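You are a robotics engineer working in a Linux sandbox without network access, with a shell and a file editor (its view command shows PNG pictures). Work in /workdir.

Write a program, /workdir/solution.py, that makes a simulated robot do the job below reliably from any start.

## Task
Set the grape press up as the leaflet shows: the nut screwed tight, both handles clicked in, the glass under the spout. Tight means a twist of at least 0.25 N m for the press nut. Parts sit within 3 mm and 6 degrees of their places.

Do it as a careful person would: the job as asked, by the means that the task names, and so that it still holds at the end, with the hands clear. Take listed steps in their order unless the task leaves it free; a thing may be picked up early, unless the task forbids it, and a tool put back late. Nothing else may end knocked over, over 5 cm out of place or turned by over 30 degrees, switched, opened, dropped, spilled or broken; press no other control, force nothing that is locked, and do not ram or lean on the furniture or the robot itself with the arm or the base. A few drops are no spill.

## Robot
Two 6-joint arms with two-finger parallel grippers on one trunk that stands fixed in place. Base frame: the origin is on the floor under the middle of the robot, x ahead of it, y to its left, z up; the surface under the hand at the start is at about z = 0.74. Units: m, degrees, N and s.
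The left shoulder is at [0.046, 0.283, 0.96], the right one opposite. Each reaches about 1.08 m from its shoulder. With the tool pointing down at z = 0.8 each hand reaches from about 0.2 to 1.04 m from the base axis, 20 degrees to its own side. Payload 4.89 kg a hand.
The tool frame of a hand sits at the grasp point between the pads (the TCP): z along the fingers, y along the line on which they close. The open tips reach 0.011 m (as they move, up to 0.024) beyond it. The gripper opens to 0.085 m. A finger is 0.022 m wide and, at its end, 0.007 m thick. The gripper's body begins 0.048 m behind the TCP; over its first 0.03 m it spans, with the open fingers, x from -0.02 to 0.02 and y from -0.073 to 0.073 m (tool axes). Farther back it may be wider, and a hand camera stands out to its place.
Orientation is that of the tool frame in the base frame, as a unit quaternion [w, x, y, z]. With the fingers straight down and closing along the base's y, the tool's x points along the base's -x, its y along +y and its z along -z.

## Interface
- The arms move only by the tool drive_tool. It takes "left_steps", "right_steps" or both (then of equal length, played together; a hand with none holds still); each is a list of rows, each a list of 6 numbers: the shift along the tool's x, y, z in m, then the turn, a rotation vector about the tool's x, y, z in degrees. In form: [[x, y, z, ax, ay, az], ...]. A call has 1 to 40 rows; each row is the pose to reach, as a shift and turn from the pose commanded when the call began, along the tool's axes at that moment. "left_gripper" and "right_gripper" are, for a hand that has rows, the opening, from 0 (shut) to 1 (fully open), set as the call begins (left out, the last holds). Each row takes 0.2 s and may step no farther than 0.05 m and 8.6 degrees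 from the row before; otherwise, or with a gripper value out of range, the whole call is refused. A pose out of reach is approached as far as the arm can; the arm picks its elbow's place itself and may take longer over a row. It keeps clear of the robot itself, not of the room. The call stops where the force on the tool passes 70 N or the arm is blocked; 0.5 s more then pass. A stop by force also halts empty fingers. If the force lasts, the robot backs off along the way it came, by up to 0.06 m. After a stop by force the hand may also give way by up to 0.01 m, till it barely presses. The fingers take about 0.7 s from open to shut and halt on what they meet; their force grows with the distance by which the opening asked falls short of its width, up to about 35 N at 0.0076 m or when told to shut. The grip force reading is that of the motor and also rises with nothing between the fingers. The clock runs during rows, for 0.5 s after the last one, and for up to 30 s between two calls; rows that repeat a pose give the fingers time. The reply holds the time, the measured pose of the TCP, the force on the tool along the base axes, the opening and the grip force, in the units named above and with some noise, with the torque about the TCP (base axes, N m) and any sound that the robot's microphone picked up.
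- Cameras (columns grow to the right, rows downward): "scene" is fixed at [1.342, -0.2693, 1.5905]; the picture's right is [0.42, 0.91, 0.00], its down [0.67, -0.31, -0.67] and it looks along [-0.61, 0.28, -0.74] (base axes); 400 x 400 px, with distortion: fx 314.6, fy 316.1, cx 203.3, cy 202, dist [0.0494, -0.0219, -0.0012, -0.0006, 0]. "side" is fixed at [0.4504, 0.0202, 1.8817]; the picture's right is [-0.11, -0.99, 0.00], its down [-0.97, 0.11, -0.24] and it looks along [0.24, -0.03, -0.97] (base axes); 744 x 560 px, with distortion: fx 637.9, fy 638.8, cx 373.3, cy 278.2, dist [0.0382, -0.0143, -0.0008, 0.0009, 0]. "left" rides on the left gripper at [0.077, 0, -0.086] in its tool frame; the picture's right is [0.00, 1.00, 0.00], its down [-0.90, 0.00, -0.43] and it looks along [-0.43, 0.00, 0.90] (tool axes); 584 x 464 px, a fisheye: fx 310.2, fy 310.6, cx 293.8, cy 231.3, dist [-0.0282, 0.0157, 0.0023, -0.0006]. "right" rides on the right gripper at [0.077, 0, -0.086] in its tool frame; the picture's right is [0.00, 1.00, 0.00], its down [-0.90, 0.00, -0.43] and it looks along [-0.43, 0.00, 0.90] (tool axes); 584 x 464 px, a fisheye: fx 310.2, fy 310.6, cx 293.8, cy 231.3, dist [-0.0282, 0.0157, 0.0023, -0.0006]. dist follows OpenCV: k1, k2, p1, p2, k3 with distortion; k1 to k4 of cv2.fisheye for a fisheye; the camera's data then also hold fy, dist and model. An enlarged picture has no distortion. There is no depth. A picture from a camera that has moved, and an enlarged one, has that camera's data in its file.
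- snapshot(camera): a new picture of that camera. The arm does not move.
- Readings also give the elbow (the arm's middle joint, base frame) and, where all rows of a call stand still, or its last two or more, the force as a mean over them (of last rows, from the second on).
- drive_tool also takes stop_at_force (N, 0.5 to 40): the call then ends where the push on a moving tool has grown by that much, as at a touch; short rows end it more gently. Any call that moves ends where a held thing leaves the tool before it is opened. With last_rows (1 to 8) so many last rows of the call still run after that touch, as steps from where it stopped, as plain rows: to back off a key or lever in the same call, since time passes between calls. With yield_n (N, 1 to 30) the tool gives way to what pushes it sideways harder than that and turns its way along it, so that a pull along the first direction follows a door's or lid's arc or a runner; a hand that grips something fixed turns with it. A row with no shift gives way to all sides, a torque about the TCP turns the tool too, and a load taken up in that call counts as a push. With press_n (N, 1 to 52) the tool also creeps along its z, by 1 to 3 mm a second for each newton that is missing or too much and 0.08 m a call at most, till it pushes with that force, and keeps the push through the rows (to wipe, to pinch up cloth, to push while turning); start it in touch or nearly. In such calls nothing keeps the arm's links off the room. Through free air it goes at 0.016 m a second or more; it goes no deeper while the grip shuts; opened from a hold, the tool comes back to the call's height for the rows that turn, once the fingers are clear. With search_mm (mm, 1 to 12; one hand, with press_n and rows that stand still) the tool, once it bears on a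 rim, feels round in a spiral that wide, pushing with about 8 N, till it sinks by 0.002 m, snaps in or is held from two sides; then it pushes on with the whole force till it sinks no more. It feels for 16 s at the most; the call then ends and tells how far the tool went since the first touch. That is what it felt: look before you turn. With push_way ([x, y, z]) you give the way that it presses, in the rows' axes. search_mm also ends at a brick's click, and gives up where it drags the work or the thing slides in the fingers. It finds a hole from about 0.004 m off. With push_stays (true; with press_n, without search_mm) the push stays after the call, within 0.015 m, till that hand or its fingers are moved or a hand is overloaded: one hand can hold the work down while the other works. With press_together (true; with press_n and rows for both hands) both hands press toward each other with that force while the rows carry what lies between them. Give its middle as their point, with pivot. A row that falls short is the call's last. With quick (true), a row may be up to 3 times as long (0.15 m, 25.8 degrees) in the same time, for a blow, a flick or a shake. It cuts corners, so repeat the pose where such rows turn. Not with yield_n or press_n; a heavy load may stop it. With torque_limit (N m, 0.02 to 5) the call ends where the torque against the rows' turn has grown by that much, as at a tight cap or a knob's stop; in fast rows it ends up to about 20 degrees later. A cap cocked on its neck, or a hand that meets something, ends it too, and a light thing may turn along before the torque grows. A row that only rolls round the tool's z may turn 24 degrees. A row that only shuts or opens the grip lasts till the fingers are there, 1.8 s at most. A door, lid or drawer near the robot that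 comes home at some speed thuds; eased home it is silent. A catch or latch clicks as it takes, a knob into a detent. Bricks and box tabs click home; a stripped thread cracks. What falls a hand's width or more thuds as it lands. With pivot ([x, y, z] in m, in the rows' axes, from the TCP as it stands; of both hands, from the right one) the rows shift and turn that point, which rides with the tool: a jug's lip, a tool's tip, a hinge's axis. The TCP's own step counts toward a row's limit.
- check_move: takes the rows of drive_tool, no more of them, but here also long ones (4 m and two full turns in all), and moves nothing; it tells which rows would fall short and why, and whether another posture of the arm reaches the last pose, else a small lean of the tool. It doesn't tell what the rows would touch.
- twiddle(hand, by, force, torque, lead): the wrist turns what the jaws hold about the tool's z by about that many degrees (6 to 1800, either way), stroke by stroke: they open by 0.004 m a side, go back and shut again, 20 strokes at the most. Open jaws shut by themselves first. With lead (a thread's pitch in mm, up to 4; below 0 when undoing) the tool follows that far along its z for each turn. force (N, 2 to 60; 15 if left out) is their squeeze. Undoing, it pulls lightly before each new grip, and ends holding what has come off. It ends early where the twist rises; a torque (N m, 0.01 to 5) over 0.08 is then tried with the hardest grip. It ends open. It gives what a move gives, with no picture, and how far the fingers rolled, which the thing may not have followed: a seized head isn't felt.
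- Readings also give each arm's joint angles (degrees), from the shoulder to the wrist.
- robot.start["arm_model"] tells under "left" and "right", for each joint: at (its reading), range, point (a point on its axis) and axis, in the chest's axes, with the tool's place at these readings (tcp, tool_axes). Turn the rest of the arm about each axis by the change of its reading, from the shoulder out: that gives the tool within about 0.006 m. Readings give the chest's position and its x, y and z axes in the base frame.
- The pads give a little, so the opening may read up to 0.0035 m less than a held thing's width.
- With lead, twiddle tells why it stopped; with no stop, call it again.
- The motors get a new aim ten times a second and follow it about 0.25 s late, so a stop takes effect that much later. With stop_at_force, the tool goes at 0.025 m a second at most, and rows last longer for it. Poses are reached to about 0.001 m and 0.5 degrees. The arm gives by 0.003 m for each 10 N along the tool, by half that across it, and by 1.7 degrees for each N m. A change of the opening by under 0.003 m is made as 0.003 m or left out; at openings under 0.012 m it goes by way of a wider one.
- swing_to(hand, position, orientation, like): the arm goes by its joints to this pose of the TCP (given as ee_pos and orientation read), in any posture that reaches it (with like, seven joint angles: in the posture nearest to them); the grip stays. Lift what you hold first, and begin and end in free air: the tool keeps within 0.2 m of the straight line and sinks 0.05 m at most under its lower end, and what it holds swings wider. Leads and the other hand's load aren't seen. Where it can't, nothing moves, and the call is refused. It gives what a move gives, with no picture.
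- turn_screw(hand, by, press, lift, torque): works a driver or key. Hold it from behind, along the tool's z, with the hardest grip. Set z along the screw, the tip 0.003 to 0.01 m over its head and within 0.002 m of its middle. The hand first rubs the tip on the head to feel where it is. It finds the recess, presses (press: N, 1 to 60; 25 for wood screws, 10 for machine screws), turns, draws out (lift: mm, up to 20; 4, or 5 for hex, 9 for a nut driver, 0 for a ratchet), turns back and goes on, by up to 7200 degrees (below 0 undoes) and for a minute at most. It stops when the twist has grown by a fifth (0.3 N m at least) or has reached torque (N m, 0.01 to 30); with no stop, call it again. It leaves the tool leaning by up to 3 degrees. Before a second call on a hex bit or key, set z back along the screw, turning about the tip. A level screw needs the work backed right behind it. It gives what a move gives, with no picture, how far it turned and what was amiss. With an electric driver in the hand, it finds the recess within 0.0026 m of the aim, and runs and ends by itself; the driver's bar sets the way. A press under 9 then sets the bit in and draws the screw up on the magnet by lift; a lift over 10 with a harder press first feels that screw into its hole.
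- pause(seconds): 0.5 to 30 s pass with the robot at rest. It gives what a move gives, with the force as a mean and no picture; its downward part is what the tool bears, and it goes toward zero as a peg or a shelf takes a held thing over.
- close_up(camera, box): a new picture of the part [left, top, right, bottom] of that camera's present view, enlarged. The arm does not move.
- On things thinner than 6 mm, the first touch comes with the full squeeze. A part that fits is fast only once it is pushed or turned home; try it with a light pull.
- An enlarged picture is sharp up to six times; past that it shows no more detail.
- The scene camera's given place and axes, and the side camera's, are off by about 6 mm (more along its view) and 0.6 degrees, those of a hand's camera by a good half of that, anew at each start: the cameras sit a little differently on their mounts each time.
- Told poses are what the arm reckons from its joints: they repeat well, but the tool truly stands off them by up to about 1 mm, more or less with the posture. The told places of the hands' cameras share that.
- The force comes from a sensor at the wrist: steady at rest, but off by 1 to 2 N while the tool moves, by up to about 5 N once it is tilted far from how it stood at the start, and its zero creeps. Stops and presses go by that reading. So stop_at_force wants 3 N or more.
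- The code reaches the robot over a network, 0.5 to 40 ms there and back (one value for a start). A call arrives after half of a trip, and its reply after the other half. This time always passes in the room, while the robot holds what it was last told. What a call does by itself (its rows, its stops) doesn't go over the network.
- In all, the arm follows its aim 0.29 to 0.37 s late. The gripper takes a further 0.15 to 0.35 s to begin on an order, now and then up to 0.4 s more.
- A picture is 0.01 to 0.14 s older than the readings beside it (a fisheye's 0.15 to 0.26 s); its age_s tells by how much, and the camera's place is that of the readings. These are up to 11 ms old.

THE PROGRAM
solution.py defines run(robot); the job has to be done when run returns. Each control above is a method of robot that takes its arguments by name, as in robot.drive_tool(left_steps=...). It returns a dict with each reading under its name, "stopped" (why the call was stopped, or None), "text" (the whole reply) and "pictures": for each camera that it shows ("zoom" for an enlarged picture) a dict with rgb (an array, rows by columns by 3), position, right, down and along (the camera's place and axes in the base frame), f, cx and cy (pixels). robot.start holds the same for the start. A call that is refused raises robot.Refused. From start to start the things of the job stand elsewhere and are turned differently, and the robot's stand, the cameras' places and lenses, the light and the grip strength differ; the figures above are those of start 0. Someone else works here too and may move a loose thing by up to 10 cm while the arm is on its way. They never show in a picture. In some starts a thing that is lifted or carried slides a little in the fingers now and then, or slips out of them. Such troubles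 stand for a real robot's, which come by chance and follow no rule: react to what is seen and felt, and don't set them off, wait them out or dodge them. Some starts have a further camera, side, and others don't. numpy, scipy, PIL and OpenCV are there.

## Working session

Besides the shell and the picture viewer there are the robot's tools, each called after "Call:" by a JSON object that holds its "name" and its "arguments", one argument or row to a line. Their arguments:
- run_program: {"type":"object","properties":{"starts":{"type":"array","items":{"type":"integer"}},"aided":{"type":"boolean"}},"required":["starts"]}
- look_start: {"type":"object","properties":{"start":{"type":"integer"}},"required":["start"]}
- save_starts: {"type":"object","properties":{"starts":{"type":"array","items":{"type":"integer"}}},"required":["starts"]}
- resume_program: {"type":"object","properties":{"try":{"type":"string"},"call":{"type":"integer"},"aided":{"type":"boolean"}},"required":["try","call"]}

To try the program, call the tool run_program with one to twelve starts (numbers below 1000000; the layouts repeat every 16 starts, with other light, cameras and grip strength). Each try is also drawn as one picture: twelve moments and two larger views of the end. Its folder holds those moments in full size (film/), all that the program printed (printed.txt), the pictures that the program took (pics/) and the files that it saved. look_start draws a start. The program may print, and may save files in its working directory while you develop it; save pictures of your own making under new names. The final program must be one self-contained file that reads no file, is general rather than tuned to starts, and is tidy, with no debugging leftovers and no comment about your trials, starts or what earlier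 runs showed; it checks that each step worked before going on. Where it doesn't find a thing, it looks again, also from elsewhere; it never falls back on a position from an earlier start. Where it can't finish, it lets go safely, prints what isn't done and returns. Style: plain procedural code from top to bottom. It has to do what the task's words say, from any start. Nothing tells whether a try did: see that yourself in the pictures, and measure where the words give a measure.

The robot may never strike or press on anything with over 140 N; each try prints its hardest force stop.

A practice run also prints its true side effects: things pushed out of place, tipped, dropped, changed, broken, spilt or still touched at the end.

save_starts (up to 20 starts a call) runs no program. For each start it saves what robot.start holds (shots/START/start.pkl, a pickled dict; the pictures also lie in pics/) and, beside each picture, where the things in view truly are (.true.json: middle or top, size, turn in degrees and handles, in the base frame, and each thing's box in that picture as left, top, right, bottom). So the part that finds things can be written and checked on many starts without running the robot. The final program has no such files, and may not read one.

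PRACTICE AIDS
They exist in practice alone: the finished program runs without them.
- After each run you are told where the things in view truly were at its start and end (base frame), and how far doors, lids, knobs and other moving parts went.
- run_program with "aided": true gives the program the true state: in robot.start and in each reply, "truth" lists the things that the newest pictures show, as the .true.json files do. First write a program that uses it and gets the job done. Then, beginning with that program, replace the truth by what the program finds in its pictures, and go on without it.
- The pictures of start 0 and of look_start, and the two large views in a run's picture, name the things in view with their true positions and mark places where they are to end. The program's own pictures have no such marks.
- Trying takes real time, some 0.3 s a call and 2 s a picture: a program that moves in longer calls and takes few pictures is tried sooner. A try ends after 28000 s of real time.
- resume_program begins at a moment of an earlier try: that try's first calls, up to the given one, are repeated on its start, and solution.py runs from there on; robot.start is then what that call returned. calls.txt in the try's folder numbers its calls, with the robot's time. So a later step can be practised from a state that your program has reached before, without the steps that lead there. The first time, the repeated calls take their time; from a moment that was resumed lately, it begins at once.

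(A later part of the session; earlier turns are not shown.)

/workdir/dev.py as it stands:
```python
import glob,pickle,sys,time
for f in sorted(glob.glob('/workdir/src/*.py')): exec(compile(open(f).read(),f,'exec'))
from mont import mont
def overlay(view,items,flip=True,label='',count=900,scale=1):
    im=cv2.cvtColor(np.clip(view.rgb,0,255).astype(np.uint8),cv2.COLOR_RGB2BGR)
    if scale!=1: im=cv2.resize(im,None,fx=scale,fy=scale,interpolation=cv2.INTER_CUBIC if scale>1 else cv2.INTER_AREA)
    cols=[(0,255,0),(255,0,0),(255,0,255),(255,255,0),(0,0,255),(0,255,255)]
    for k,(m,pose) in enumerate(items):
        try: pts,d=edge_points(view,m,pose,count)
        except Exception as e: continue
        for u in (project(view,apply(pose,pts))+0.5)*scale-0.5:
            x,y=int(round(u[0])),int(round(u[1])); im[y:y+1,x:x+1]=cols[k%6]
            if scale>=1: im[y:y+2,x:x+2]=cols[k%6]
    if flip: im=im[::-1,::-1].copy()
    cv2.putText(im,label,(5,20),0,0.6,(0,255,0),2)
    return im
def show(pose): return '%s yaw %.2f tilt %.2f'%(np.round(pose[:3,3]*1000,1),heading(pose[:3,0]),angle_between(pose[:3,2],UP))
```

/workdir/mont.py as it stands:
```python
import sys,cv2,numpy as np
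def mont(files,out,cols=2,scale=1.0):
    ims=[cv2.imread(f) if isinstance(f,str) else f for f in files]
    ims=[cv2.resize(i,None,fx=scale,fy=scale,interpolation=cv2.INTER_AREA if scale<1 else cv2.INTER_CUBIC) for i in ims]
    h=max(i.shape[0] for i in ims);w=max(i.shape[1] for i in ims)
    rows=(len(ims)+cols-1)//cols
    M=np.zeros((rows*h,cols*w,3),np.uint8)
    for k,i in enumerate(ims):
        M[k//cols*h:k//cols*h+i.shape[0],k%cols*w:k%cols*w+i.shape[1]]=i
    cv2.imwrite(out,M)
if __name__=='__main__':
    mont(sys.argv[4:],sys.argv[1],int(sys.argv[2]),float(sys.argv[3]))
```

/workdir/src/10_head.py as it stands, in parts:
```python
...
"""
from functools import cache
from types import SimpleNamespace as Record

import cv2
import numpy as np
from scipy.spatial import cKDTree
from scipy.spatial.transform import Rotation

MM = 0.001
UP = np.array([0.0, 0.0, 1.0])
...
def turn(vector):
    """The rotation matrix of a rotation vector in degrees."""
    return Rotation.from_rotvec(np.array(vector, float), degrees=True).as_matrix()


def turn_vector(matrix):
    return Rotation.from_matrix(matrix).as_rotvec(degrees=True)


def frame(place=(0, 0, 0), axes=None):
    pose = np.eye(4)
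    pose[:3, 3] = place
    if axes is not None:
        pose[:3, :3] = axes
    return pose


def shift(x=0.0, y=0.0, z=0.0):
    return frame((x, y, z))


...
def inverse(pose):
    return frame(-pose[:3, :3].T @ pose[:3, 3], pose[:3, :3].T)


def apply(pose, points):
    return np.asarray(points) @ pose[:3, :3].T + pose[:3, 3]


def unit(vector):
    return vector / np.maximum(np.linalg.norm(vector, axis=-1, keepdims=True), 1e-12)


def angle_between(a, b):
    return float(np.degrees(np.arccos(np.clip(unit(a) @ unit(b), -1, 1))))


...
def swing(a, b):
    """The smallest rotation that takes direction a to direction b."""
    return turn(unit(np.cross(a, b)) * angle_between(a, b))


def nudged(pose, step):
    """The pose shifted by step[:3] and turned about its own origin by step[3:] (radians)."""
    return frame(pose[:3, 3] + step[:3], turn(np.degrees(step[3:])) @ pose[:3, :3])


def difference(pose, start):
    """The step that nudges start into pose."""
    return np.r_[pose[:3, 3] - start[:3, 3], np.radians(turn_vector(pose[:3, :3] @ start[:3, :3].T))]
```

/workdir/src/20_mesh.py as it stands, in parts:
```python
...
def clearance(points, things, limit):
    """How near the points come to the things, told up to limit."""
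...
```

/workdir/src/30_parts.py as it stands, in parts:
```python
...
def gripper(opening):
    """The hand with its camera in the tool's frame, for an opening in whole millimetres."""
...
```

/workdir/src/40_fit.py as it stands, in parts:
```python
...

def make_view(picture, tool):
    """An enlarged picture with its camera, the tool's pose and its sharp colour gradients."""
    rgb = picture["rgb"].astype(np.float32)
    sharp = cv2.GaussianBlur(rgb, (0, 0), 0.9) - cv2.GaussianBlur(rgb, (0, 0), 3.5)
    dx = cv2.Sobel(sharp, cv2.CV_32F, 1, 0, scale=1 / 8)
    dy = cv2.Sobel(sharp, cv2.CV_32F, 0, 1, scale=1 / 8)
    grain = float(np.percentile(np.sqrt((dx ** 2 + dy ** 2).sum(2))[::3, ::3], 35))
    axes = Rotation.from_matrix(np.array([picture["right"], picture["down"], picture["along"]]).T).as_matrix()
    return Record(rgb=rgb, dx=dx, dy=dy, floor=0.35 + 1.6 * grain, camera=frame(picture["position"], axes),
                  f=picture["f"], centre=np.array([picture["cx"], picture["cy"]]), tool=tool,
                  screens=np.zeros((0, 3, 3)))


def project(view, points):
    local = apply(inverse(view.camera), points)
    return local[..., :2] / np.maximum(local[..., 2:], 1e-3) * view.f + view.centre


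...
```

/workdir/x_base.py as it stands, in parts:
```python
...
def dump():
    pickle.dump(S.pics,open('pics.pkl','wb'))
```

```bash
cd /workdir && cat > src/50_arm.py <<'EOF'
# ---------------------------------------------------------------- the arms

FULLY_OPEN = 0.085
LINK_RADIUS = 0.065


def make_arm(job, name):
    """An arm with its lengths, taken from the robot's own model of it."""
    start = job.robot.start
    model, picture = start["arm_model"][name], start["pictures"][name]
    chest = frame(start["chest position"], np.array(start["chest axes"]).T)
    base, shoulder, _, elbow, housing, knuckle, flange = apply(chest, model["point"])
    across, tcp = chest[:3, :3] @ model["axis"][1], apply(chest, model["tcp"])
    way = unit(tcp - flange)
    wrist = tcp + way * ((knuckle - tcp) @ way)
    return Record(job=job, name=name, side=np.sign(base[1]), base=base, offset=(wrist - base) @ across,
                  upper=np.linalg.norm(np.cross(elbow - shoulder, across)),
                  fore=np.linalg.norm(np.cross(housing - elbow, across)),
                  link=np.linalg.norm(wrist - knuckle), length=np.linalg.norm(tcp - wrist),
                  lens=(picture["f"], np.array([picture["cx"], picture["cy"]]), np.array(picture["rgb"].shape[1::-1])),
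                  mount=inverse(tool_pose(start, name)) @ camera_pose(picture), correction=np.eye(4),
                  aim=tool_pose(start, name), opening=FULLY_OPEN, held=None, grasp=None)


def tool_pose(reply, name):
    w, x, y, z = reply[name + "_orientation"]
    return frame(reply[name + "_ee_pos"], Rotation.from_quat([x, y, z, w]).as_matrix())


def reading(arm, what):
    return np.array(arm.job.reply[f"{arm.name}_{what}"])


def other_arm(arm):
    return next(other for other in arm.job.arms if other is not arm)


def wrist_frame(arm, place, way):
    """The wrist's place, the directions along and across the arm, and that of the wrist's middle link."""
    wrist = place - arm.length * way
    out = wrist - arm.base
    azimuth = np.arctan2(out[1], out[0]) - np.arcsin(np.clip(arm.offset / np.hypot(out[0], out[1]), -1, 1))
    ahead, across = np.array([np.cos(azimuth), np.sin(azimuth), 0]), np.array([-np.sin(azimuth), np.cos(azimuth), 0])
    return wrist, ahead, across, unit(np.cross(way, across))


def rolled(arm, place, way, roll):
    """The tool's pose for a place, a direction of the fingers and an angle of the last joint."""
    back = -turn(way * roll) @ wrist_frame(arm, place, way)[3]
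    return frame(place, np.array([back, np.cross(way, back), way]).T)


def posture(arm, pose):
    """The last joint's angle, points along the links, and how easy the pose is (below 0: out of reach)."""
    way = pose[:3, 2]
    wrist, ahead, across, link = wrist_frame(arm, pose[:3, 3], way)
    knuckle = wrist - arm.link * link
    housing = knuckle - arm.offset * across
    span = np.linalg.norm(housing - arm.base)
    line = (housing - arm.base) / span
    part = min((span ** 2 + arm.upper ** 2 - arm.fore ** 2) / (2 * span), arm.upper)
    elbow = arm.base + part * line + np.sqrt(arm.upper ** 2 - part ** 2) * np.cross(line, across)
    roll = float(np.degrees(np.arctan2(pose[:3, 1] @ link, -pose[:3, 0] @ link)))
    ease = min((arm.upper + arm.fore - 0.012 - span) / 0.06, (170 - abs(roll)) / 20,
               (65 - abs(angle_between(way, across) - 90)) / 25, (wrist[0] - 0.27) / 0.06, (span - 0.2) / 0.06, 1)
    chain = np.array([elbow, housing, knuckle, wrist, wrist + 0.06 * way])
    return Record(roll=roll, ease=ease, links=np.linspace(chain[:-1], chain[1:], 6).reshape(-1, 3))


def hand_at(arm):
    return gripper(round(arm.opening / MM))


def obstacles(arm, *ignored):
    """All that is known to stand about, with the other hand."""
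    other = other_arm(arm)
    skip = [id(thing) for thing in (arm.held, *ignored)]
    return [thing for thing in arm.job.things if id(thing) not in skip and thing.pose is not None] + [
        Record(model=hand_at(other), pose=other.aim)]


def room(arm, pose, skin, things, limit):
    """The free room round the arm with these points on its tool, up to limit; below 0 if it can't stand so."""
    stance = posture(arm, pose)
    if stance.ease < 0:
        return -1.0
    other = other_arm(arm)
    apart = np.linalg.norm(stance.links[:, None] - posture(other, other.aim).links, axis=2).min() - 2 * LINK_RADIUS
    limit = min(limit, apart, clearance(stance.links, things, limit + LINK_RADIUS) - LINK_RADIUS)
    return clearance(apply(pose, skin), things, limit) if limit > 0 else limit


def carried_skin(arm):
    """Points on the hand and on what it holds, in the tool's frame."""
    skin = hand_at(arm).skin[::3]
    return np.concatenate([skin, apply(arm.grasp, arm.held.model.skin[::2])]) if arm.held else skin


def straight(start, end, step=0.04, angle=7.5):
    """Poses along the straight way from start to end."""
    change = difference(end, start)
    count = int(max(np.linalg.norm(change[:3]) / step, np.degrees(np.linalg.norm(change[3:])) / angle)) + 1
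    return [nudged(start, change * (k + 1) / count) for k in range(count)]


def sweep(arm, start, end):
    """Poses along a straight line on which the last joint turns evenly, and so stays within its range."""
    first, last = posture(arm, start).roll, posture(arm, end).roll
    lean = turn_vector(swing(start[:3, 2], end[:3, 2]))
    count = 1
    while True:
        poses = [rolled(arm, start[:3, 3] + (end - start)[:3, 3] * share, turn(lean * share) @ start[:3, 2],
                        first + (last - first) * share) for share in np.linspace(0, 1, count + 1)]
        steps = np.array([difference(b, a) for a, b in zip(poses, poses[1:])])
        excess = max(np.linalg.norm(steps[:, :3], axis=1).max() / 0.04, np.linalg.norm(steps[:, 3:], axis=1).max() / 0.135)
        if excess <= 1 or count > 150:
            return poses[1:]
        count = int(count * excess) + 1


def route(arm, goal):
    """The lowest way to goal that stays in reach and clear of everything, or None."""
    things, skin = obstacles(arm), carried_skin(arm)
    ends = (arm.aim, goal)
    rooms = [max(room(arm, end, skin, things, 0.03), 0) for end in ends]

    def free(pose):
        need = min(0.025, *(0.7 * near + 0.2 * np.linalg.norm((pose - end)[:3, 3]) for near, end in zip(rooms, ends)))
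        return room(arm, pose, skin, things, need) >= need

    def above(end, height, pull, upright):
        place = end[:3, 3] + pull * unit((arm.base - end[:3, 3]) * (1, 1, 0))
        place[2] = max(place[2], height)
        return rolled(arm, place, -UP if upright else end[:3, 2], posture(arm, end).roll)

    for upright, pull in product((False, True), (0, 0.05, 0.11, 0.18)):
        for height in TABLE_HEIGHT + np.array([0, 0.13, 0.19, 0.25, 0.3, 0.35, 0.41]):
            stops = [arm.aim, above(arm.aim, height, pull, upright), above(goal, height, pull, upright), goal]
            legs = [sweep(arm, a, b) for a, b in zip(stops, stops[1:]) if not np.allclose(a, b, atol=1e-4)]
            poses = [pose for leg in legs for pose in leg + leg[-1:]]
            if all(free(pose) for pose in poses[::-4]) and all(free(pose) for pose in poses):
                return poses
    return None


def drive(arm, poses, opening=None, **options):
    """Lead the tool through the poses, in as many calls as they need; returns why it stopped, or None."""
    job = arm.job
    if opening is not None:
        options[arm.name + "_gripper"] = float(np.clip(opening / FULLY_OPEN, 0, 1))
    while poses:
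        rows = []
        for pose in poses[:40]:
            step = inverse(arm.aim) @ pose
            row = np.r_[step[:3, 3], turn_vector(step[:3, :3])]
            if np.linalg.norm(row[3:]) > 170:
                break
            rows.append(row.round(6).tolist())
        job.reply = job.robot.drive_tool(**{arm.name + "_steps": rows}, **options)
        last, poses = poses[len(rows) - 1], poses[len(rows):]
        measured = tool_pose(job.reply, arm.name)
        error = difference(measured, last)
        astray = np.linalg.norm(error[:3]) > 2 * MM or np.linalg.norm(error[3:]) > 0.02
        arm.aim = measured if job.reply["stopped"] or astray else nudged(last, 0.25 * error)
        arm.opening = float(np.clip(reading(arm, "grip_width"), 0, FULLY_OPEN))
        if arm.held:
            arm.held.pose = measured @ arm.grasp
        if job.reply["stopped"]:
            return job.reply["stopped"]
    return None


def glide(arm, poses, opening=None):
    """Move through free air and come to rest."""
    end = poses[-1] if poses else arm.aim
    stopped = drive(arm, poses + [end] * 2, opening)
    if stopped or np.linalg.norm((arm.aim - end)[:3, 3]) > 0.01:
        raise RuntimeError(f"the {arm.name} arm didn't get there: {stopped}")


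def travel(arm, goal, opening=None):
    poses = route(arm, goal)
    if poses is None:
        raise RuntimeError(f"there is no free way for the {arm.name} arm")
    glide(arm, poses, opening)


def park(arm):
    goal = rolled(arm, np.array([0.45, 0.52 * arm.side, TABLE_HEIGHT + 0.33]), -UP, 0)
    if np.linalg.norm((goal - arm.aim)[:3, 3]) > 0.01:
        travel(arm, goal)


# ---------------------------------------------------------------- the hand cameras

def look(arm, centre=None, radius=None):
    """A view enlarged on the ball round centre; without one, on all that the fingers leave free."""
    focal, middle, size = arm.lens
    pixel, half = np.array([middle[0], 0.32 * size[1]]), 0.32 * size[1]
    if centre is not None:
        local = apply(inverse(arm.aim @ arm.mount @ arm.correction), centre)
        pixel = middle + focal * np.radians(angle_between(local, UP)) * unit(local[:2])
        half = np.clip(focal * np.arctan(radius / np.linalg.norm(local)), 50, 170)
    pixel = np.clip(pixel, half, size - 1 - half)
    box = [int(round(edge)) for edge in np.r_[pixel - half, pixel + half]]
    view = make_view(arm.job.robot.close_up(camera=arm.name, box=box)["pictures"]["zoom"])
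    view.tool = view.camera @ inverse(arm.mount)
    view.told, view.camera = view.camera, view.camera @ arm.correction
    view.screens = apply(view.tool, hand_at(arm).screens)
    return view


def vantage(arm, target, distance, azimuth, slant):
    """The tool's pose from which its camera sees target along azimuth, slant degrees from the vertical."""
    axes = turn((0, 0, azimuth)) @ turn((0, 180 + 12 - slant, 0))
    sight = axes @ turn((0, -12, 0)) @ UP
    return frame(target - distance * sight - axes @ arm.mount[:3, 3], axes)


EOF
python - <<'EOF'
import re
s=open('/workdir/src/10_head.py').read()
s=s.replace("from functools import cache\n","from functools import cache\nfrom itertools import product\n").replace("from scipy.spatial import cKDTree\n","")
open('/workdir/src/10_head.py','w').write(s)
s=open('/workdir/src/40_fit.py').read()
a=s.index('def make_view');b=s.index('def project')
s=s[:a]+'''def camera_pose(picture):
    axes = np.array([picture["right"], picture["down"], picture["along"]]).T
    return frame(picture["position"], Rotation.from_matrix(axes).as_matrix())


def make_view(picture):
    """An enlarged picture with its camera and its sharp colour gradients."""
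    rgb = picture["rgb"].astype(np.float32)
    sharp = cv2.GaussianBlur(rgb, (0, 0), 0.9) - cv2.GaussianBlur(rgb, (0, 0), 3.5)
    dx = cv2.Sobel(sharp, cv2.CV_32F, 1, 0, scale=1 / 8)
    dy = cv2.Sobel(sharp, cv2.CV_32F, 0, 1, scale=1 / 8)
    grain = float(np.percentile(np.sqrt((dx ** 2 + dy ** 2).sum(2))[::3, ::3], 35))
    return Record(rgb=picture["rgb"], dx=dx, dy=dy, floor=0.35 + 1.6 * grain, camera=camera_pose(picture),
                  f=picture["f"], centre=np.array([picture["cx"], picture["cy"]]), screens=np.zeros((0, 3, 3)))


'''+s[b:]
open('/workdir/src/40_fit.py','w').write(s)
EOF
sed -i 's/make_view(p,frame(\*p\[.tool.\]))/make_view(p)/' meas.py
cat > build.py <<'EOF'
import sys,glob
s=''.join(open(f).read().rstrip('\n')+'\n\n\n' for f in sorted(glob.glob('/workdir/src/*.py')))
for f in sys.argv[1:]: s+=open(f).read().rstrip('\n')+'\n\n\n'
open('/workdir/solution.py','w').write(s.rstrip('\n')+'\n')
EOF
python - <<'EOF'
from dev import *
d=pickle.load(open('shots/0/start.pkl','rb'))
job=Record(robot=Record(start=d),reply=d,things=[Record(model=TABLE,pose=shift(0,0,.74)),Record(model=PRESS,pose=frame([.7,0,.74],turn((0,0,177))))])
job.arms=[make_arm(job,n) for n in('left','right')]
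for a in job.arms:
    print({k:v for k,v in vars(a).items() if k not in('job',)});p=posture(a,a.aim);print(p.roll,p.ease,p.links[:4],d[a.name+'_elbow'])
    print(np.abs(rolled(a,a.aim[:3,3],a.aim[:3,2],p.roll)-a.aim).max(), posture(a,rolled(a,a.aim[:3,3],a.aim[:3,2],60)).roll)
a=job.arms[0]
g=vantage(a,np.array([.7,0,.85]),.3,0,12);print(g.round(3));g=vantage(a,np.array([.7,0,.85]),.3,-60,50);print(g.round(3),apply(inverse(g@a.mount),[.7,0,.85]))
a.aim=rolled(a,np.array([.7,.25,.8]),-UP,100);job.arms[1].aim=rolled(job.arms[1],np.array([.45,-.52,1.07]),-UP,0)
t=time.time();r=route(a,rolled(a,np.array([.7,-.2,.8]),-UP,-100));print(time.time()-t,len(r),[p[2,3].round(2) for p in r])
EOF
```

```text
{'name': 'left', 'side': np.float64(1.0), 'base': array([0.06  , 0.42  , 0.9599]), 'offset': np.float64(-0.13403493823671975), 'upper': np.float64(0.4249981968519519), 'fore': np.float64(0.39207930071097463), 'link': np.float64(0.10009147879328338), 'length': np.float64(0.241929940009445), 'lens': (310.2, array([293.8, 231.3]), array([584, 464])), 'mount': array([[-5.53307292e-04, -9.02688525e-01, -4.30294226e-01,
         7.65000000e-02],
       [ 9.99999376e-01, -8.20390250e-05, -1.11377572e-03,
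         0.00000000e+00],
       [ 9.70091642e-04, -4.30294574e-01,  9.02688008e-01,
        -8.48000000e-02],
       [ 0.00000000e+00,  0.00000000e+00,  0.00000000e+00,
         1.00000000e+00]]), 'correction': array([[1., 0., 0., 0.],
       [0., 1., 0., 0.],
       [0., 0., 1., 0.],
       [0., 0., 0., 1.]]), 'aim': array([[-1.    ,  0.    ,  0.    ,  0.6131],
       [ 0.    ,  1.    ,  0.    ,  0.2289],
       [ 0.    ,  0.    , -1.    ,  1.1131],
       [ 0.    ,  0.    ,  0.    ,  1.    ]]), 'opening': 0.085, 'held': None, 'grasp': None}
-5.8193661160027155 1 [[0.13770597 0.41208038 1.37765894]
 [0.52711449 0.37239272 1.35502994]
 [0.51352434 0.23904853 1.35502994]
 [0.6131     0.2289     1.35502994]] [0.1368, 0.4052, 1.3782]
1.1102230246251565e-16 59.99999999999999
{'name': 'right', 'side': np.float64(-1.0), 'base': array([ 0.06  , -0.42  ,  0.9599]), 'offset': np.float64(0.13404205739585529), 'upper': np.float64(0.42497676464129436), 'fore': np.float64(0.39191028394448923), 'link': np.float64(0.1001310236794208), 'length': np.float64(0.2419301512769982), 'lens': (310.2, array([293.8, 231.3]), array([584, 464])), 'mount': array([[-2.01462681e-04, -9.02534958e-01, -4.30616544e-01,
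         7.59000000e-02],
       [ 9.99999306e-01,  3.18122437e-04, -1.13460379e-03,
         1.00000000e-04],
       [ 1.16100837e-03, -4.30616474e-01,  9.02534268e-01,
        -8.50000000e-02],
       [ 0.00000000e+00,  0.00000000e+00,  0.00000000e+00,
         1.00000000e+00]]), 'correction': array([[1., 0., 0., 0.],
       [0., 1., 0., 0.],
       [0., 0., 1., 0.],
       [0., 0., 0., 1.]]), 'aim': array([[-1.    ,  0.    ,  0.    ,  0.5823],
       [ 0.    ,  1.    ,  0.    , -0.2161],
       [ 0.    ,  0.    , -1.    ,  1.1032],
       [ 0.    ,  0.    ,  0.    ,  1.    ]]), 'opening': 0.085, 'held': None, 'grasp': None}
7.493656198141192 1 [[ 0.113612   -0.41294789  1.38142256]
 [ 0.50050545 -0.36205597  1.34513015]
 [ 0.48302416 -0.22915873  1.34513015]
 [ 0.5823     -0.2161      1.34513015]] [0.1129, -0.4059, 1.3821]
1.8486548089701252e-17 59.99999999999999
[[-1.     0.     0.     0.714]
 [ 0.     1.     0.     0.   ]
 [-0.     0.    -1.     1.059]
 [ 0.     0.     0.     1.   ]]
[[-0.394  0.866  0.308  0.641]
 [ 0.682  0.5   -0.533  0.102]
 [-0.616  0.    -0.788  1.023]
 [ 0.     0.     0.     1.   ]] [ 0.00031918 -0.06996363  0.29172759]Traceback (most recent call last):
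  File "<stdin>", line 11, in <module>
TypeError: object of type 'NoneType' has no len()
```

```bash
cd /workdir && python - <<'EOF'
from dev import *
np.set_printoptions(suppress=True,linewidth=200)
P=pickle.load(open('runs/004_start0/pics.pkl','rb'))
for h in('left','right'):
    M=np.array([difference(inverse(frame(*p['tool']))@camera_pose(p),frame([.077,0,-.086],turn((0,-25.5,0))@turn((0,0,90))))*[1e3,1e3,1e3,57.3,57.3,57.3] for p in P if p['hand']==h]);print(M.mean(0).round(2),M.std(0).round(2));print(M[:8].round(2))
for s in range(6):
    d=pickle.load(open(f'shots/{s}/start.pkl','rb'))
    print([(difference(inverse(tool_pose(d,h))@camera_pose(d['pictures'][h]),frame([.077,0,-.086],turn((0,-25.5,0))@turn((0,0,90))))*[1e3,1e3,1e3,57.3,57.3,57.3]).round(2) for h in('left','right')],d['pictures']['left']['f'])
d=pickle.load(open('shots/0/start.pkl','rb'))
job=Record(robot=Record(start=d),reply=d,things=[Record(model=TABLE,pose=shift(0,0,.74)),Record(model=PRESS,pose=frame([.7,0,.74],turn((0,0,177))))])
job.arms=[make_arm(job,n) for n in('left','right')]
a=job.arms[0]
a.aim=rolled(a,np.array([.7,.25,.8]),-UP,100);job.arms[1].aim=rolled(job.arms[1],np.array([.45,-.52,1.07]),-UP,0)
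g=rolled(a,np.array([.6,-.2,.8]),-UP,-30)
print(room(a,g,carried_skin(a),obstacles(a),.03),room(a,a.aim,carried_skin(a),obstacles(a),.03),posture(a,g).ease)
t=time.time();r=route(a,g);print(time.time()-t,len(r),[p[2,3].round(2) for p in r])
EOF
```

```text
[-0.21 -0.13  0.91  0.03  0.02 -0.01] [0.43 0.37 0.16 0.05 0.06 0.05]
[[-0.65 -0.38  0.96  0.01  0.04 -0.03]
 [-0.23  0.3   0.76 -0.05 -0.13  0.02]
 [-0.08 -0.36  0.99 -0.05  0.07  0.01]
 [-0.6  -0.75  1.03  0.    0.08 -0.  ]
 [-0.24  0.25  0.91 -0.05  0.06 -0.03]
 [-0.24 -0.66  0.99 -0.    0.03 -0.11]
 [-0.07  0.35  0.9  -0.03 -0.05 -0.  ]
 [ 0.64  0.29  0.53 -0.02 -0.04 -0.03]]
[-0.49 -0.07  0.89  0.01  0.02 -0.  ] [0.63 0.85 0.28 0.06 0.08 0.05]
[[-1.42  0.33  0.7   0.08  0.07  0.02]
 [-0.39 -1.16  0.64  0.01  0.08 -0.  ]
 [-0.09  1.13  0.98  0.04 -0.14  0.02]
 [-1.19  0.87  0.44  0.04 -0.07 -0.03]
 [ 0.34 -1.19  1.12 -0.13  0.02  0.04]
 [-0.86  0.04  1.02 -0.02  0.02 -0.08]
 [-0.33 -0.72  0.95  0.06  0.11 -0.02]
 [ 0.7  -1.07  0.44 -0.01  0.18  0.01]]
[array([-0.5 ,  0.  ,  1.2 ,  0.06,  0.01,  0.03]), array([-1.1 ,  0.1 ,  1.  ,  0.07, -0.01,  0.01])] 310.2
[array([-0.5 ,  0.7 ,  0.7 ,  0.03, -0.05, -0.05]), array([-0.  ,  0.7 ,  0.7 , -0.01, -0.09, -0.1 ])] 310.2
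[array([-0.8 ,  0.13,  1.2 , -0.05,  0.02, -0.04]), array([-0.6 ,  1.23,  0.7 ,  0.01,  0.05,  0.01])] 310.2
[array([ 0.2 ,  0.2 ,  0.7 ,  0.03, -0.06, -0.04]), array([ 0.93, -0.43,  0.74,  0.05, -0.07, -0.05])] 310.2
[array([ 0.73,  0.4 ,  0.94,  0.03,  0.06, -0.04]), array([ 0.6 ,  0.5 ,  0.8 , -0.01, -0.05, -0.01])] 310.2
[array([ 0.3 ,  0.  ,  0.7 ,  0.06, -0.02,  0.13]), array([ 0.5 , -0.9 ,  0.6 ,  0.09,  0.02,  0.03])] 310.2
0.03 0.03 1Traceback (most recent call last):
  File "<stdin>", line 16, in <module>
TypeError: object of type 'NoneType' has no len()
```

```bash
cd /workdir && python - <<'EOF'
s=open('src/50_arm.py').read()
s=s.replace("return room(arm, pose, skin, things, need) >= need","return room(arm, pose, skin, things, need + MM) >= need")
open('src/50_arm.py','w').write(s)
EOF
cat > x_rec.py <<'EOF'
import pickle, time
def truth_pose(t):
    return frame([*t['centre'][:2], TABLE_HEIGHT], turn((0, 0, t['yaw'])))

def run(robot):
    np.set_printoptions(suppress=True, linewidth=200)
    job = Record(robot=robot, reply=robot.start, things=[Record(model=TABLE, pose=shift(z=TABLE_HEIGHT))])
    job.arms = [make_arm(job, n) for n in ('left', 'right')]
    truth = robot.start['truth']
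    truth = truth['things'] if isinstance(truth, dict) else truth
    pt = [t for t in truth if t['name'] == 'grape press'][0]
    press = truth_pose(pt) @ shift(-0.035)
    job.things.append(Record(model=PRESS, pose=press))
    job.things.append(Record(model=LEAFLET, pose=frame([0.83, 0.2, TABLE_HEIGHT])))
    pics = []
    real = robot.close_up
    class R: pass
    proxy = R(); proxy.drive_tool = robot.drive_tool; proxy.start = robot.start
    def close_up(**k):
        r = real(**k); p = dict(r['pictures']['zoom']); p['truth'] = r.get('truth'); p['hand'] = k['camera']
        p['tool'] = tool_pose(job.reply, k['camera']); p['joints'] = job.reply[k['camera'] + '_joint angles']
        pics.append(p); return r
    proxy.close_up = close_up; job.robot = proxy
    def shot(arm, name, *a):
        look(arm, *a); pics[-1]['name'] = name
    for arm in job.arms: park(arm)
    for arm in job.arms[::-1]:
        s = arm.side
        for x in (0.58, 0.68):
            travel(arm, vantage(arm, np.array([x + 0.06, (x - 0.63) * s, TABLE_HEIGHT + 0.1]), 0.42, 0, 12)); shot(arm, 'find')
        c = apply(press, [0.02, 0, 0.11])
        for az, sl in ((0, 12), (-110, 25), (-60, 50), (0, 50), (60, 35), (110, 20)):
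            try:
                travel(arm, vantage(arm, c, 0.35, az * s, sl)); shot(arm, 'press', c, 0.15)
            except RuntimeError as e: print(arm.name, az, sl, e)
        for x, y in ((0.44, 0.2), (0.62, 0.2), (0.78, 0.2), (0.78, 0.37), (0.62, 0.37), (0.44, 0.37)):
            try:
                travel(arm, frame([x + 0.077, pt['centre'][1] + s * y, 1.04], turn((0, 180, 0)))); shot(arm, 'survey')
            except RuntimeError as e: print(arm.name, x, y, e)
        park(arm)
    print(job.reply['time'])
    pickle.dump(pics, open('pics.pkl', 'wb'))
EOF
python build.py x_rec.py
```

```text
(no output)
```

Call:
{"name": "run_program", "arguments": {
  "starts": [0,6],
  "aided": true
}}

```text
start 0: the program ran to its end; ended at 93 s after 60 calls; force stops 0; side effects: none; picture: runs/008_start0/film.png
truly, at the start (base frame, m): grape press middle [0.666, -0.011, 0.853], turned 177.0 degrees; half round board middle [0.611, 0.258, 0.759], turned 96.0 degrees; half round board middle [0.622, -0.211, 0.764], turned -40.0 degrees; notched block middle [0.823, 0.386, 0.761], turned 0.0 degrees; notched block middle [0.761, -0.249, 0.761], turned 66.0 degrees; notched block middle [0.819, 0.333, 0.761], turned -172.0 degrees; notched block middle [0.908, -0.163, 0.761], turned 131.0 degrees; thrust plate middle [0.635, 0.381, 0.761], turned -88.0 degrees; brass grate middle [0.78, -0.352, 0.771], turned -90.0 degrees; tasting glass middle [0.618, -0.375, 0.773], turned -168.0 degrees; press nut middle [0.857, -0.39, 0.764], turned -173.0 degrees; press handle middle [0.919, 0.285, 0.761], turned 116.0 degrees; press handle middle [0.88, 0.233, 0.761], turned 163.0 degrees; pale press parts board middle [0.785, 0.278, 0.754],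 turned -89.0 degrees; dark press parts board middle [0.78, -0.282, 0.752], turned -90.0 degrees
truly, at the end (base frame, m): grape press middle [0.666, -0.011, 0.853], turned 177.0 degrees; half round board middle [0.611, 0.258, 0.759], turned 96.0 degrees; half round board middle [0.622, -0.211, 0.764], turned -40.0 degrees; notched block middle [0.823, 0.386, 0.761], turned 0.0 degrees; notched block middle [0.761, -0.249, 0.761], turned 66.0 degrees; notched block middle [0.819, 0.333, 0.761], turned -172.0 degrees; notched block middle [0.908, -0.163, 0.761], turned 131.0 degrees; thrust plate middle [0.635, 0.381, 0.761], turned -88.0 degrees; brass grate middle [0.78, -0.352, 0.771], turned -90.0 degrees; tasting glass middle [0.618, -0.375, 0.773], turned -168.0 degrees; press nut middle [0.857, -0.39, 0.764], turned -173.0 degrees; press handle middle [0.919, 0.285, 0.761], turned 116.0 degrees; press handle middle [0.88, 0.233, 0.761], turned 163.0 degrees
93.2

start 6: the program ran to its end; ended at 80 s after 50 calls; force stops 0; side effects: none; picture: runs/008_start6/film.png
truly, at the start (base frame, m): grape press middle [0.73, 0.1, 0.853], turned -90.0 degrees; half round board middle [0.621, 0.336, 0.766], turned -91.0 degrees; half round board middle [0.607, -0.129, 0.766], turned -147.0 degrees; notched block middle [0.816, 0.47, 0.761], turned 145.0 degrees; notched block middle [0.707, -0.18, 0.761], turned 75.0 degrees; notched block middle [0.885, 0.295, 0.749], turned -101.0 degrees; notched block middle [0.854, -0.109, 0.761], turned 131.0 degrees; thrust plate middle [0.619, 0.469, 0.762], turned -115.0 degrees; brass grate middle [0.737, -0.262, 0.771], turned -90.0 degrees; tasting glass middle [0.603, -0.26, 0.778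], turned 37.0 degrees; press nut middle [0.9, -0.243, 0.758], turned -68.0 degrees; press handle middle [0.795, 0.37, 0.761], turned 89.0 degrees; press handle middle [0.822, 0.318, 0.761], turned 76.0 degrees; dark press parts board middle [0.737, -0.192, 0.752], turned -90.0 degrees; pale press parts board middle [0.721, 0.392, 0.754], turned -91.0 degrees
truly, at the end (base frame, m): grape press middle [0.73, 0.1, 0.853], turned -90.0 degrees; half round board middle [0.621, 0.336, 0.766], turned -91.0 degrees; half round board middle [0.607, -0.129, 0.766], turned -147.0 degrees; notched block middle [0.816, 0.47, 0.761], turned 145.0 degrees; notched block middle [0.707, -0.18, 0.761], turned 75.0 degrees; notched block middle [0.885, 0.295, 0.749], turned -101.0 degrees; notched block middle [0.854, -0.109, 0.761], turned 131.0 degrees; thrust plate middle [0.619, 0.469, 0.762], turned -115.0 degrees; brass grate middle [0.737, -0.262, 0.771], turned -90.0 degrees; tasting glass middle [0.603, -0.26, 0.778], turned 37.0 degrees; press nut middle [0.9, -0.243, 0.758], turned -68.0 degrees; press handle middle [0.795, 0.37, 0.761], turned 89.0 degrees; press handle middle [0.822, 0.318, 0.761], turned 76.0 degrees; pale press parts board middle [0.721, 0.392, 0.754], turned -91.0 degrees
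right 0 12 there is no free way for the right arm
right -110 25 there is no free way for the right arm
right 60 35 there is no free way for the right arm
right 110 20 there is no free way for the right arm
right 0.78 0.2 there is no free way for the right arm
79.8
```

```bash
cd /workdir && python - <<'EOF'
from dev import *
np.set_printoptions(suppress=True,linewidth=200)
for s in (0,6):
    P=pickle.load(open(f'runs/008_start{s}/pics.pkl','rb'))
    mont([cv2.cvtColor(p['rgb'][::-1,::-1].copy(),cv2.COLOR_RGB2BGR) for p in P],f'v/s{s}.png',7,0.45)
    M0=frame([.077,0,-.086],turn((0,-25.5,0))@turn((0,0,90)))
    for p in P: print(p['hand'],p['name'],p['tool'][:3,3],((camera_pose(p)@inverse(M0))[:3,3]-p['tool'][:3,3]).round(4)*1000,turn_vector((camera_pose(p)@inverse(M0))[:3,:3]@p['tool'][:3,:3].T).round(2),round(p['f']))
EOF
```

```text
right find [0.6295 0.0497 1.1661] [ 1.3 -0.2 -0.5] [-0.01 -0.05  0.08] 432
right find [ 0.7291 -0.0506  1.1664] [ 1.3  0.1 -0.8] [-0.02 -0.04  0.08] 432
right press [ 0.6845 -0.0124  1.1079] [ 1.1  0.1 -0.9] [-0.1   0.07 -0.03] 566
right press [ 0.7004 -0.0635  1.1016] [ 1.2  0.3 -1.1] [-0.13 -0.01 -0.01] 568
right press [ 0.6029 -0.1467  1.055 ] [ 1.1  0.2 -1. ] [-0.1   0.03 -0.01] 568
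right press [ 0.5253 -0.0122  1.0551] [ 1.2  0.3 -0.7] [0.02 0.11 0.03] 568
right press [0.6319 0.0726 1.088 ] [ 1.3  0.3 -0.5] [ 0.01  0.01 -0.08] 566
right press [0.6924 0.0184 1.1047] [ 1.   0.  -0.7] [-0.02 -0.02 -0.02] 568
right survey [ 0.5165 -0.2108  1.0401] [ 1.3  0.2 -1.1] [-0.06  0.02 -0.03] 432
right survey [ 0.6968 -0.2112  1.039 ] [ 1.3 -0.  -0.8] [-0.08  0.04 -0.04] 432
right survey [ 0.8571 -0.2114  1.0397] [ 1.3  0.4 -0.6] [-0.04 -0.02 -0.04] 432
right survey [ 0.8565 -0.3809  1.0396] [ 1.2 -0.  -0.9] [-0.05 -0.03 -0.03] 432
right survey [ 0.6971 -0.3809  1.0397] [ 1.2  0.3 -1. ] [-0.04 -0.02 -0.03] 432
right survey [ 0.517  -0.3808  1.0397] [ 1.1 -0.  -0.9] [-0.04 -0.    0.09] 432
left find [ 0.6288 -0.0496  1.1657] [ 0.5 -0.5 -0.9] [-0.1  -0.05  0.07] 432
left find [0.7293 0.0503 1.1661] [ 0.6 -0.3 -1.2] [-0.07 -0.01  0.06] 432
left press [ 0.6851 -0.0116  1.1077] [ 0.4 -0.8 -0.8] [-0.08 -0.04  0.04] 570
left press [0.6995 0.0391 1.1017] [ 0.2 -0.6 -0.8] [-0.14  0.01  0.05] 567
left press [0.6028 0.1224 1.0551] [ 0.7 -0.3 -0.9] [-0.06 -0.04  0.04] 570
left press [ 0.5259 -0.0116  1.0553] [ 0.3 -0.4 -0.9] [-0.   -0.04  0.04] 567
left press [ 0.6328 -0.0957  1.0887] [ 0.7 -0.2 -1.3] [-0.07  0.08 -0.05] 570
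left press [ 0.6916 -0.0421  1.1056] [ 0.5 -0.4 -1. ] [-0.11 -0.04 -0.08] 567
left survey [0.5177 0.189  1.0397] [ 0.4 -0.5 -0.7] [-0.06  0.06 -0.07] 432
left survey [0.6972 0.189  1.0395] [ 0.6 -0.5 -0.8] [-0.04  0.04 -0.06] 432
left survey [0.8574 0.1883 1.0399] [ 0.3 -0.7 -1. ] [-0.02 -0.05 -0.  ] 432
left survey [0.8572 0.3585 1.0403] [ 0.5 -0.3 -1.2] [-0.05 -0.01 -0.01] 432
left survey [0.6969 0.359  1.0395] [ 0.7 -0.5 -0.7] [-0.05 -0.01  0.  ] 432
left survey [0.517  0.3594 1.0397] [ 0.7 -0.4 -0.8] [-0.05  0.03  0.08] 432
right find [0.6298 0.0507 1.1656] [-0.7 -0.4 -0.5] [-0.03 -0.    0.01] 432
right find [ 0.7304 -0.05    1.1656] [-1.  -0.2 -0.7] [-0.04 -0.   -0.02] 432
right press [ 0.6523 -0.0189  1.0559] [-1.2 -0.3 -0.4] [-0.09  0.04 -0.05] 567
right press [0.5754 0.1153 1.0559] [-0.9 -0.3 -0.7] [-0.08  0.08  0.01] 569
right survey [ 0.5168 -0.1004  1.0406] [-0.7 -0.  -0.7] [-0.01  0.02 -0.04] 432
right survey [ 0.6968 -0.1     1.0397] [-0.7 -0.3 -0.7] [-0.03  0.01 -0.  ] 432
right survey [ 0.8572 -0.2703  1.0401] [-1.  -0.2 -0.7] [-0.03 -0.02  0.03] 432
right survey [ 0.6969 -0.2696  1.0399] [-0.9 -0.4 -0.6] [-0.05 -0.06 -0.09] 432
right survey [ 0.5165 -0.2703  1.0398] [-0.7 -0.4 -0.7] [-0.1   0.05 -0.06] 432
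left find [ 0.6296 -0.0501  1.1664] [-0.   0.3 -0.7] [-0.05  0.03 -0.02] 432
left find [0.73   0.0499 1.1654] [-0.4  0.3 -0.7] [-0.11  0.05 -0.03] 432
left press [0.7342 0.1149 1.1071] [-0.3  0.6 -0.9] [-0.09  0.04 -0.04] 567
left press [0.748  0.1659 1.1019] [-0.7  0.1 -0.9] [-0.08 -0.02  0.06] 570
left press [0.652  0.2484 1.0554] [-0.2  0.3 -0.9] [ 0.05  0.01 -0.02] 570
left press [0.5749 0.1146 1.0558] [-0.2  0.3 -0.4] [-0.14  0.1  -0.03] 570
left press [0.6821 0.0313 1.0886] [-0.3  0.4 -0.8] [-0.04  0.06 -0.07] 570
left press [0.7412 0.0855 1.1052] [-0.4  0.3 -0.8] [-0.12  0.02 -0.02] 567
left survey [0.5175 0.3002 1.0398] [-0.2 -0.1 -0.9] [-0.01  0.01 -0.05] 432
left survey [0.6974 0.2998 1.0399] [-0.1  0.3 -0.6] [-0.02  0.03 -0.05] 432
left survey [0.8573 0.2998 1.0396] [-0.4  0.2 -1.1] [-0.03  0.03 -0.03] 432
left survey [0.8577 0.4701 1.0403] [-0.1  0.4 -0.8] [-0.04 -0.01  0.02] 432
left survey [0.6969 0.4697 1.04  ] [-0.   0.3 -0.8] [-0.06  0.04 -0.02] 432
left survey [0.5169 0.4699 1.04  ] [-0.1 -0.  -1. ] [-0.08 -0.01 -0.07] 432
```

View /workdir/v/s0.png

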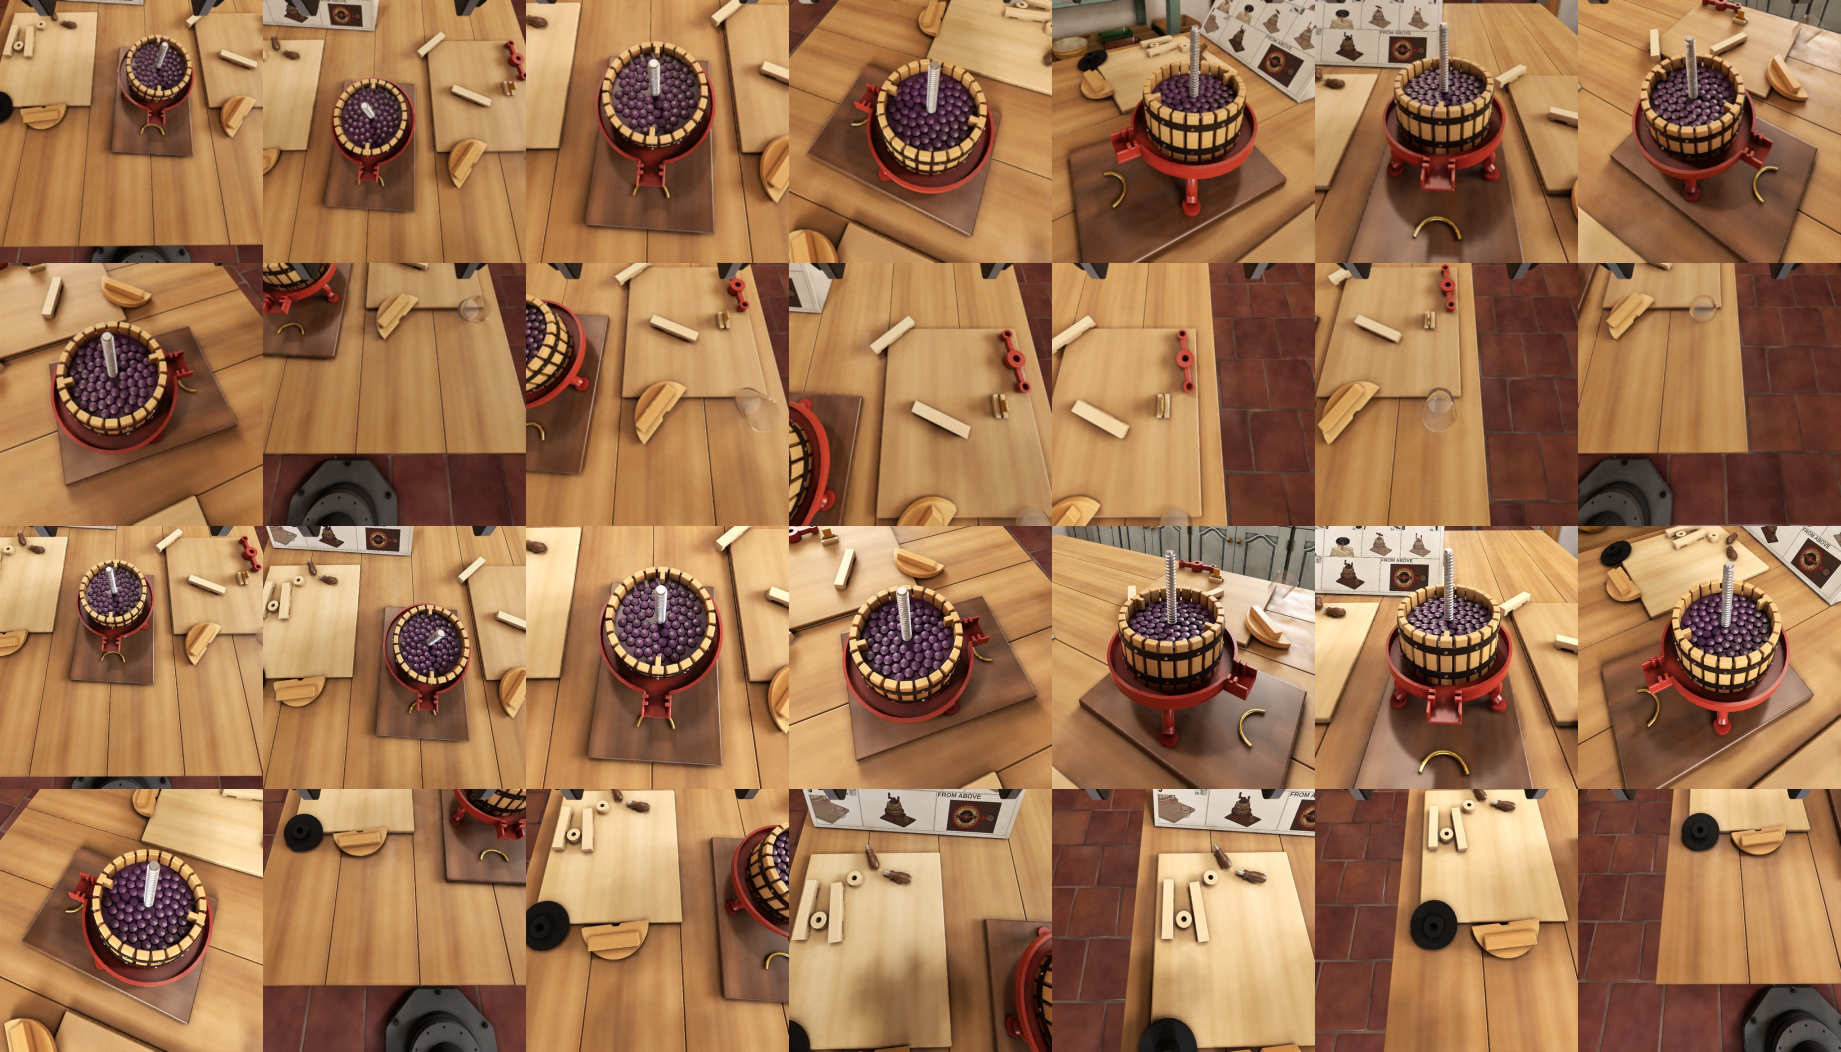

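```bash
cd /workdir && python - <<'EOF'
s=open('src/50_arm.py').read()
a=s.index('    view = make_view(');b=s.index('def vantage')
s=s[:a]+'''    view = make_view(arm.job.robot.close_up(camera=arm.name, box=box)["pictures"]["zoom"])
    view.tool = frame(reading(arm, "ee_pos"), view.camera[:3, :3] @ arm.mount[:3, :3].T)
    view.camera = view.tool @ arm.mount @ arm.correction
    view.screens = apply(view.tool, hand_at(arm).screens)
    return view


'''+s[b:]
s=s.rstrip('\n')+'''


def vantages(arm, target, distance, slants, count):
    """Some free poses for looking at target that differ as much as they can, in the order of their rolls."""
    things, skin = obstacles(arm), carried_skin(arm)
    poses = [vantage(arm, target, distance, azimuth, slant) for azimuth in range(-180, 180, 30) for slant in slants]
    poses = [pose for pose in poses if posture(arm, pose).ease > 0.3 and room(arm, pose, skin, things, 0.03) > 0.025]
    apart = np.array([[np.linalg.norm(difference(a, b)[3:]) for b in poses] for a in poses])
    chosen = [int(np.argmin([abs(posture(arm, pose).roll) for pose in poses]))] if poses else []
    while len(chosen) < min(count, len(poses)):
        chosen.append(int(apart[chosen].min(0).argmax()))
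    return sorted((poses[k] for k in chosen), key=lambda pose: posture(arm, pose).roll)
'''
open('src/50_arm.py','w').write(s)
s=open('x_rec.py').read()
a=s.index('        for az, sl');b=s.index('        for x, y in')
s=s[:a]+'''        for p in vantages(arm, c, 0.3, (12, 32, 55), 6):
            try:
                travel(arm, p); shot(arm, 'press', c, 0.125)
            except RuntimeError as e: print(arm.name, e)
'''+s[b:]
s=s.replace("for x, y in ((0.44, 0.2), (0.62, 0.2), (0.78, 0.2), (0.78, 0.37), (0.62, 0.37), (0.44, 0.37)):","for x, y in ((0.47, 0.2), (0.62, 0.2), (0.77, 0.2), (0.77, 0.36), (0.62, 0.36), (0.47, 0.36)):")
s=s.replace("""                travel(arm, frame([x + 0.077, pt['centre'][1] + s * y, 1.04], turn((0, 180, 0)))); shot(arm, 'survey')""",
"""                goal = next(g for g in (vantage(arm, np.array([x + 0.07, pt['centre'][1] + s * y, TABLE_HEIGHT]), 0.39, 0, sl) for sl in (12, 17, 22, 27, 32)) if posture(arm, g).ease > 0.2)
                travel(arm, goal); shot(arm, 'survey')""")
s=s.replace("pics.append(p); return r","p['mount'] = [a.mount for a in job.arms if a.name == k['camera']][0]; pics.append(p); return r")
s=s.replace("for x in (0.58, 0.68):","for x in (0.6,):").replace("(x - 0.63) * s","0.03 * s")
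open('x_rec.py','w').write(s)
EOF
python build.py x_rec.py
```

```text
(no output)
```

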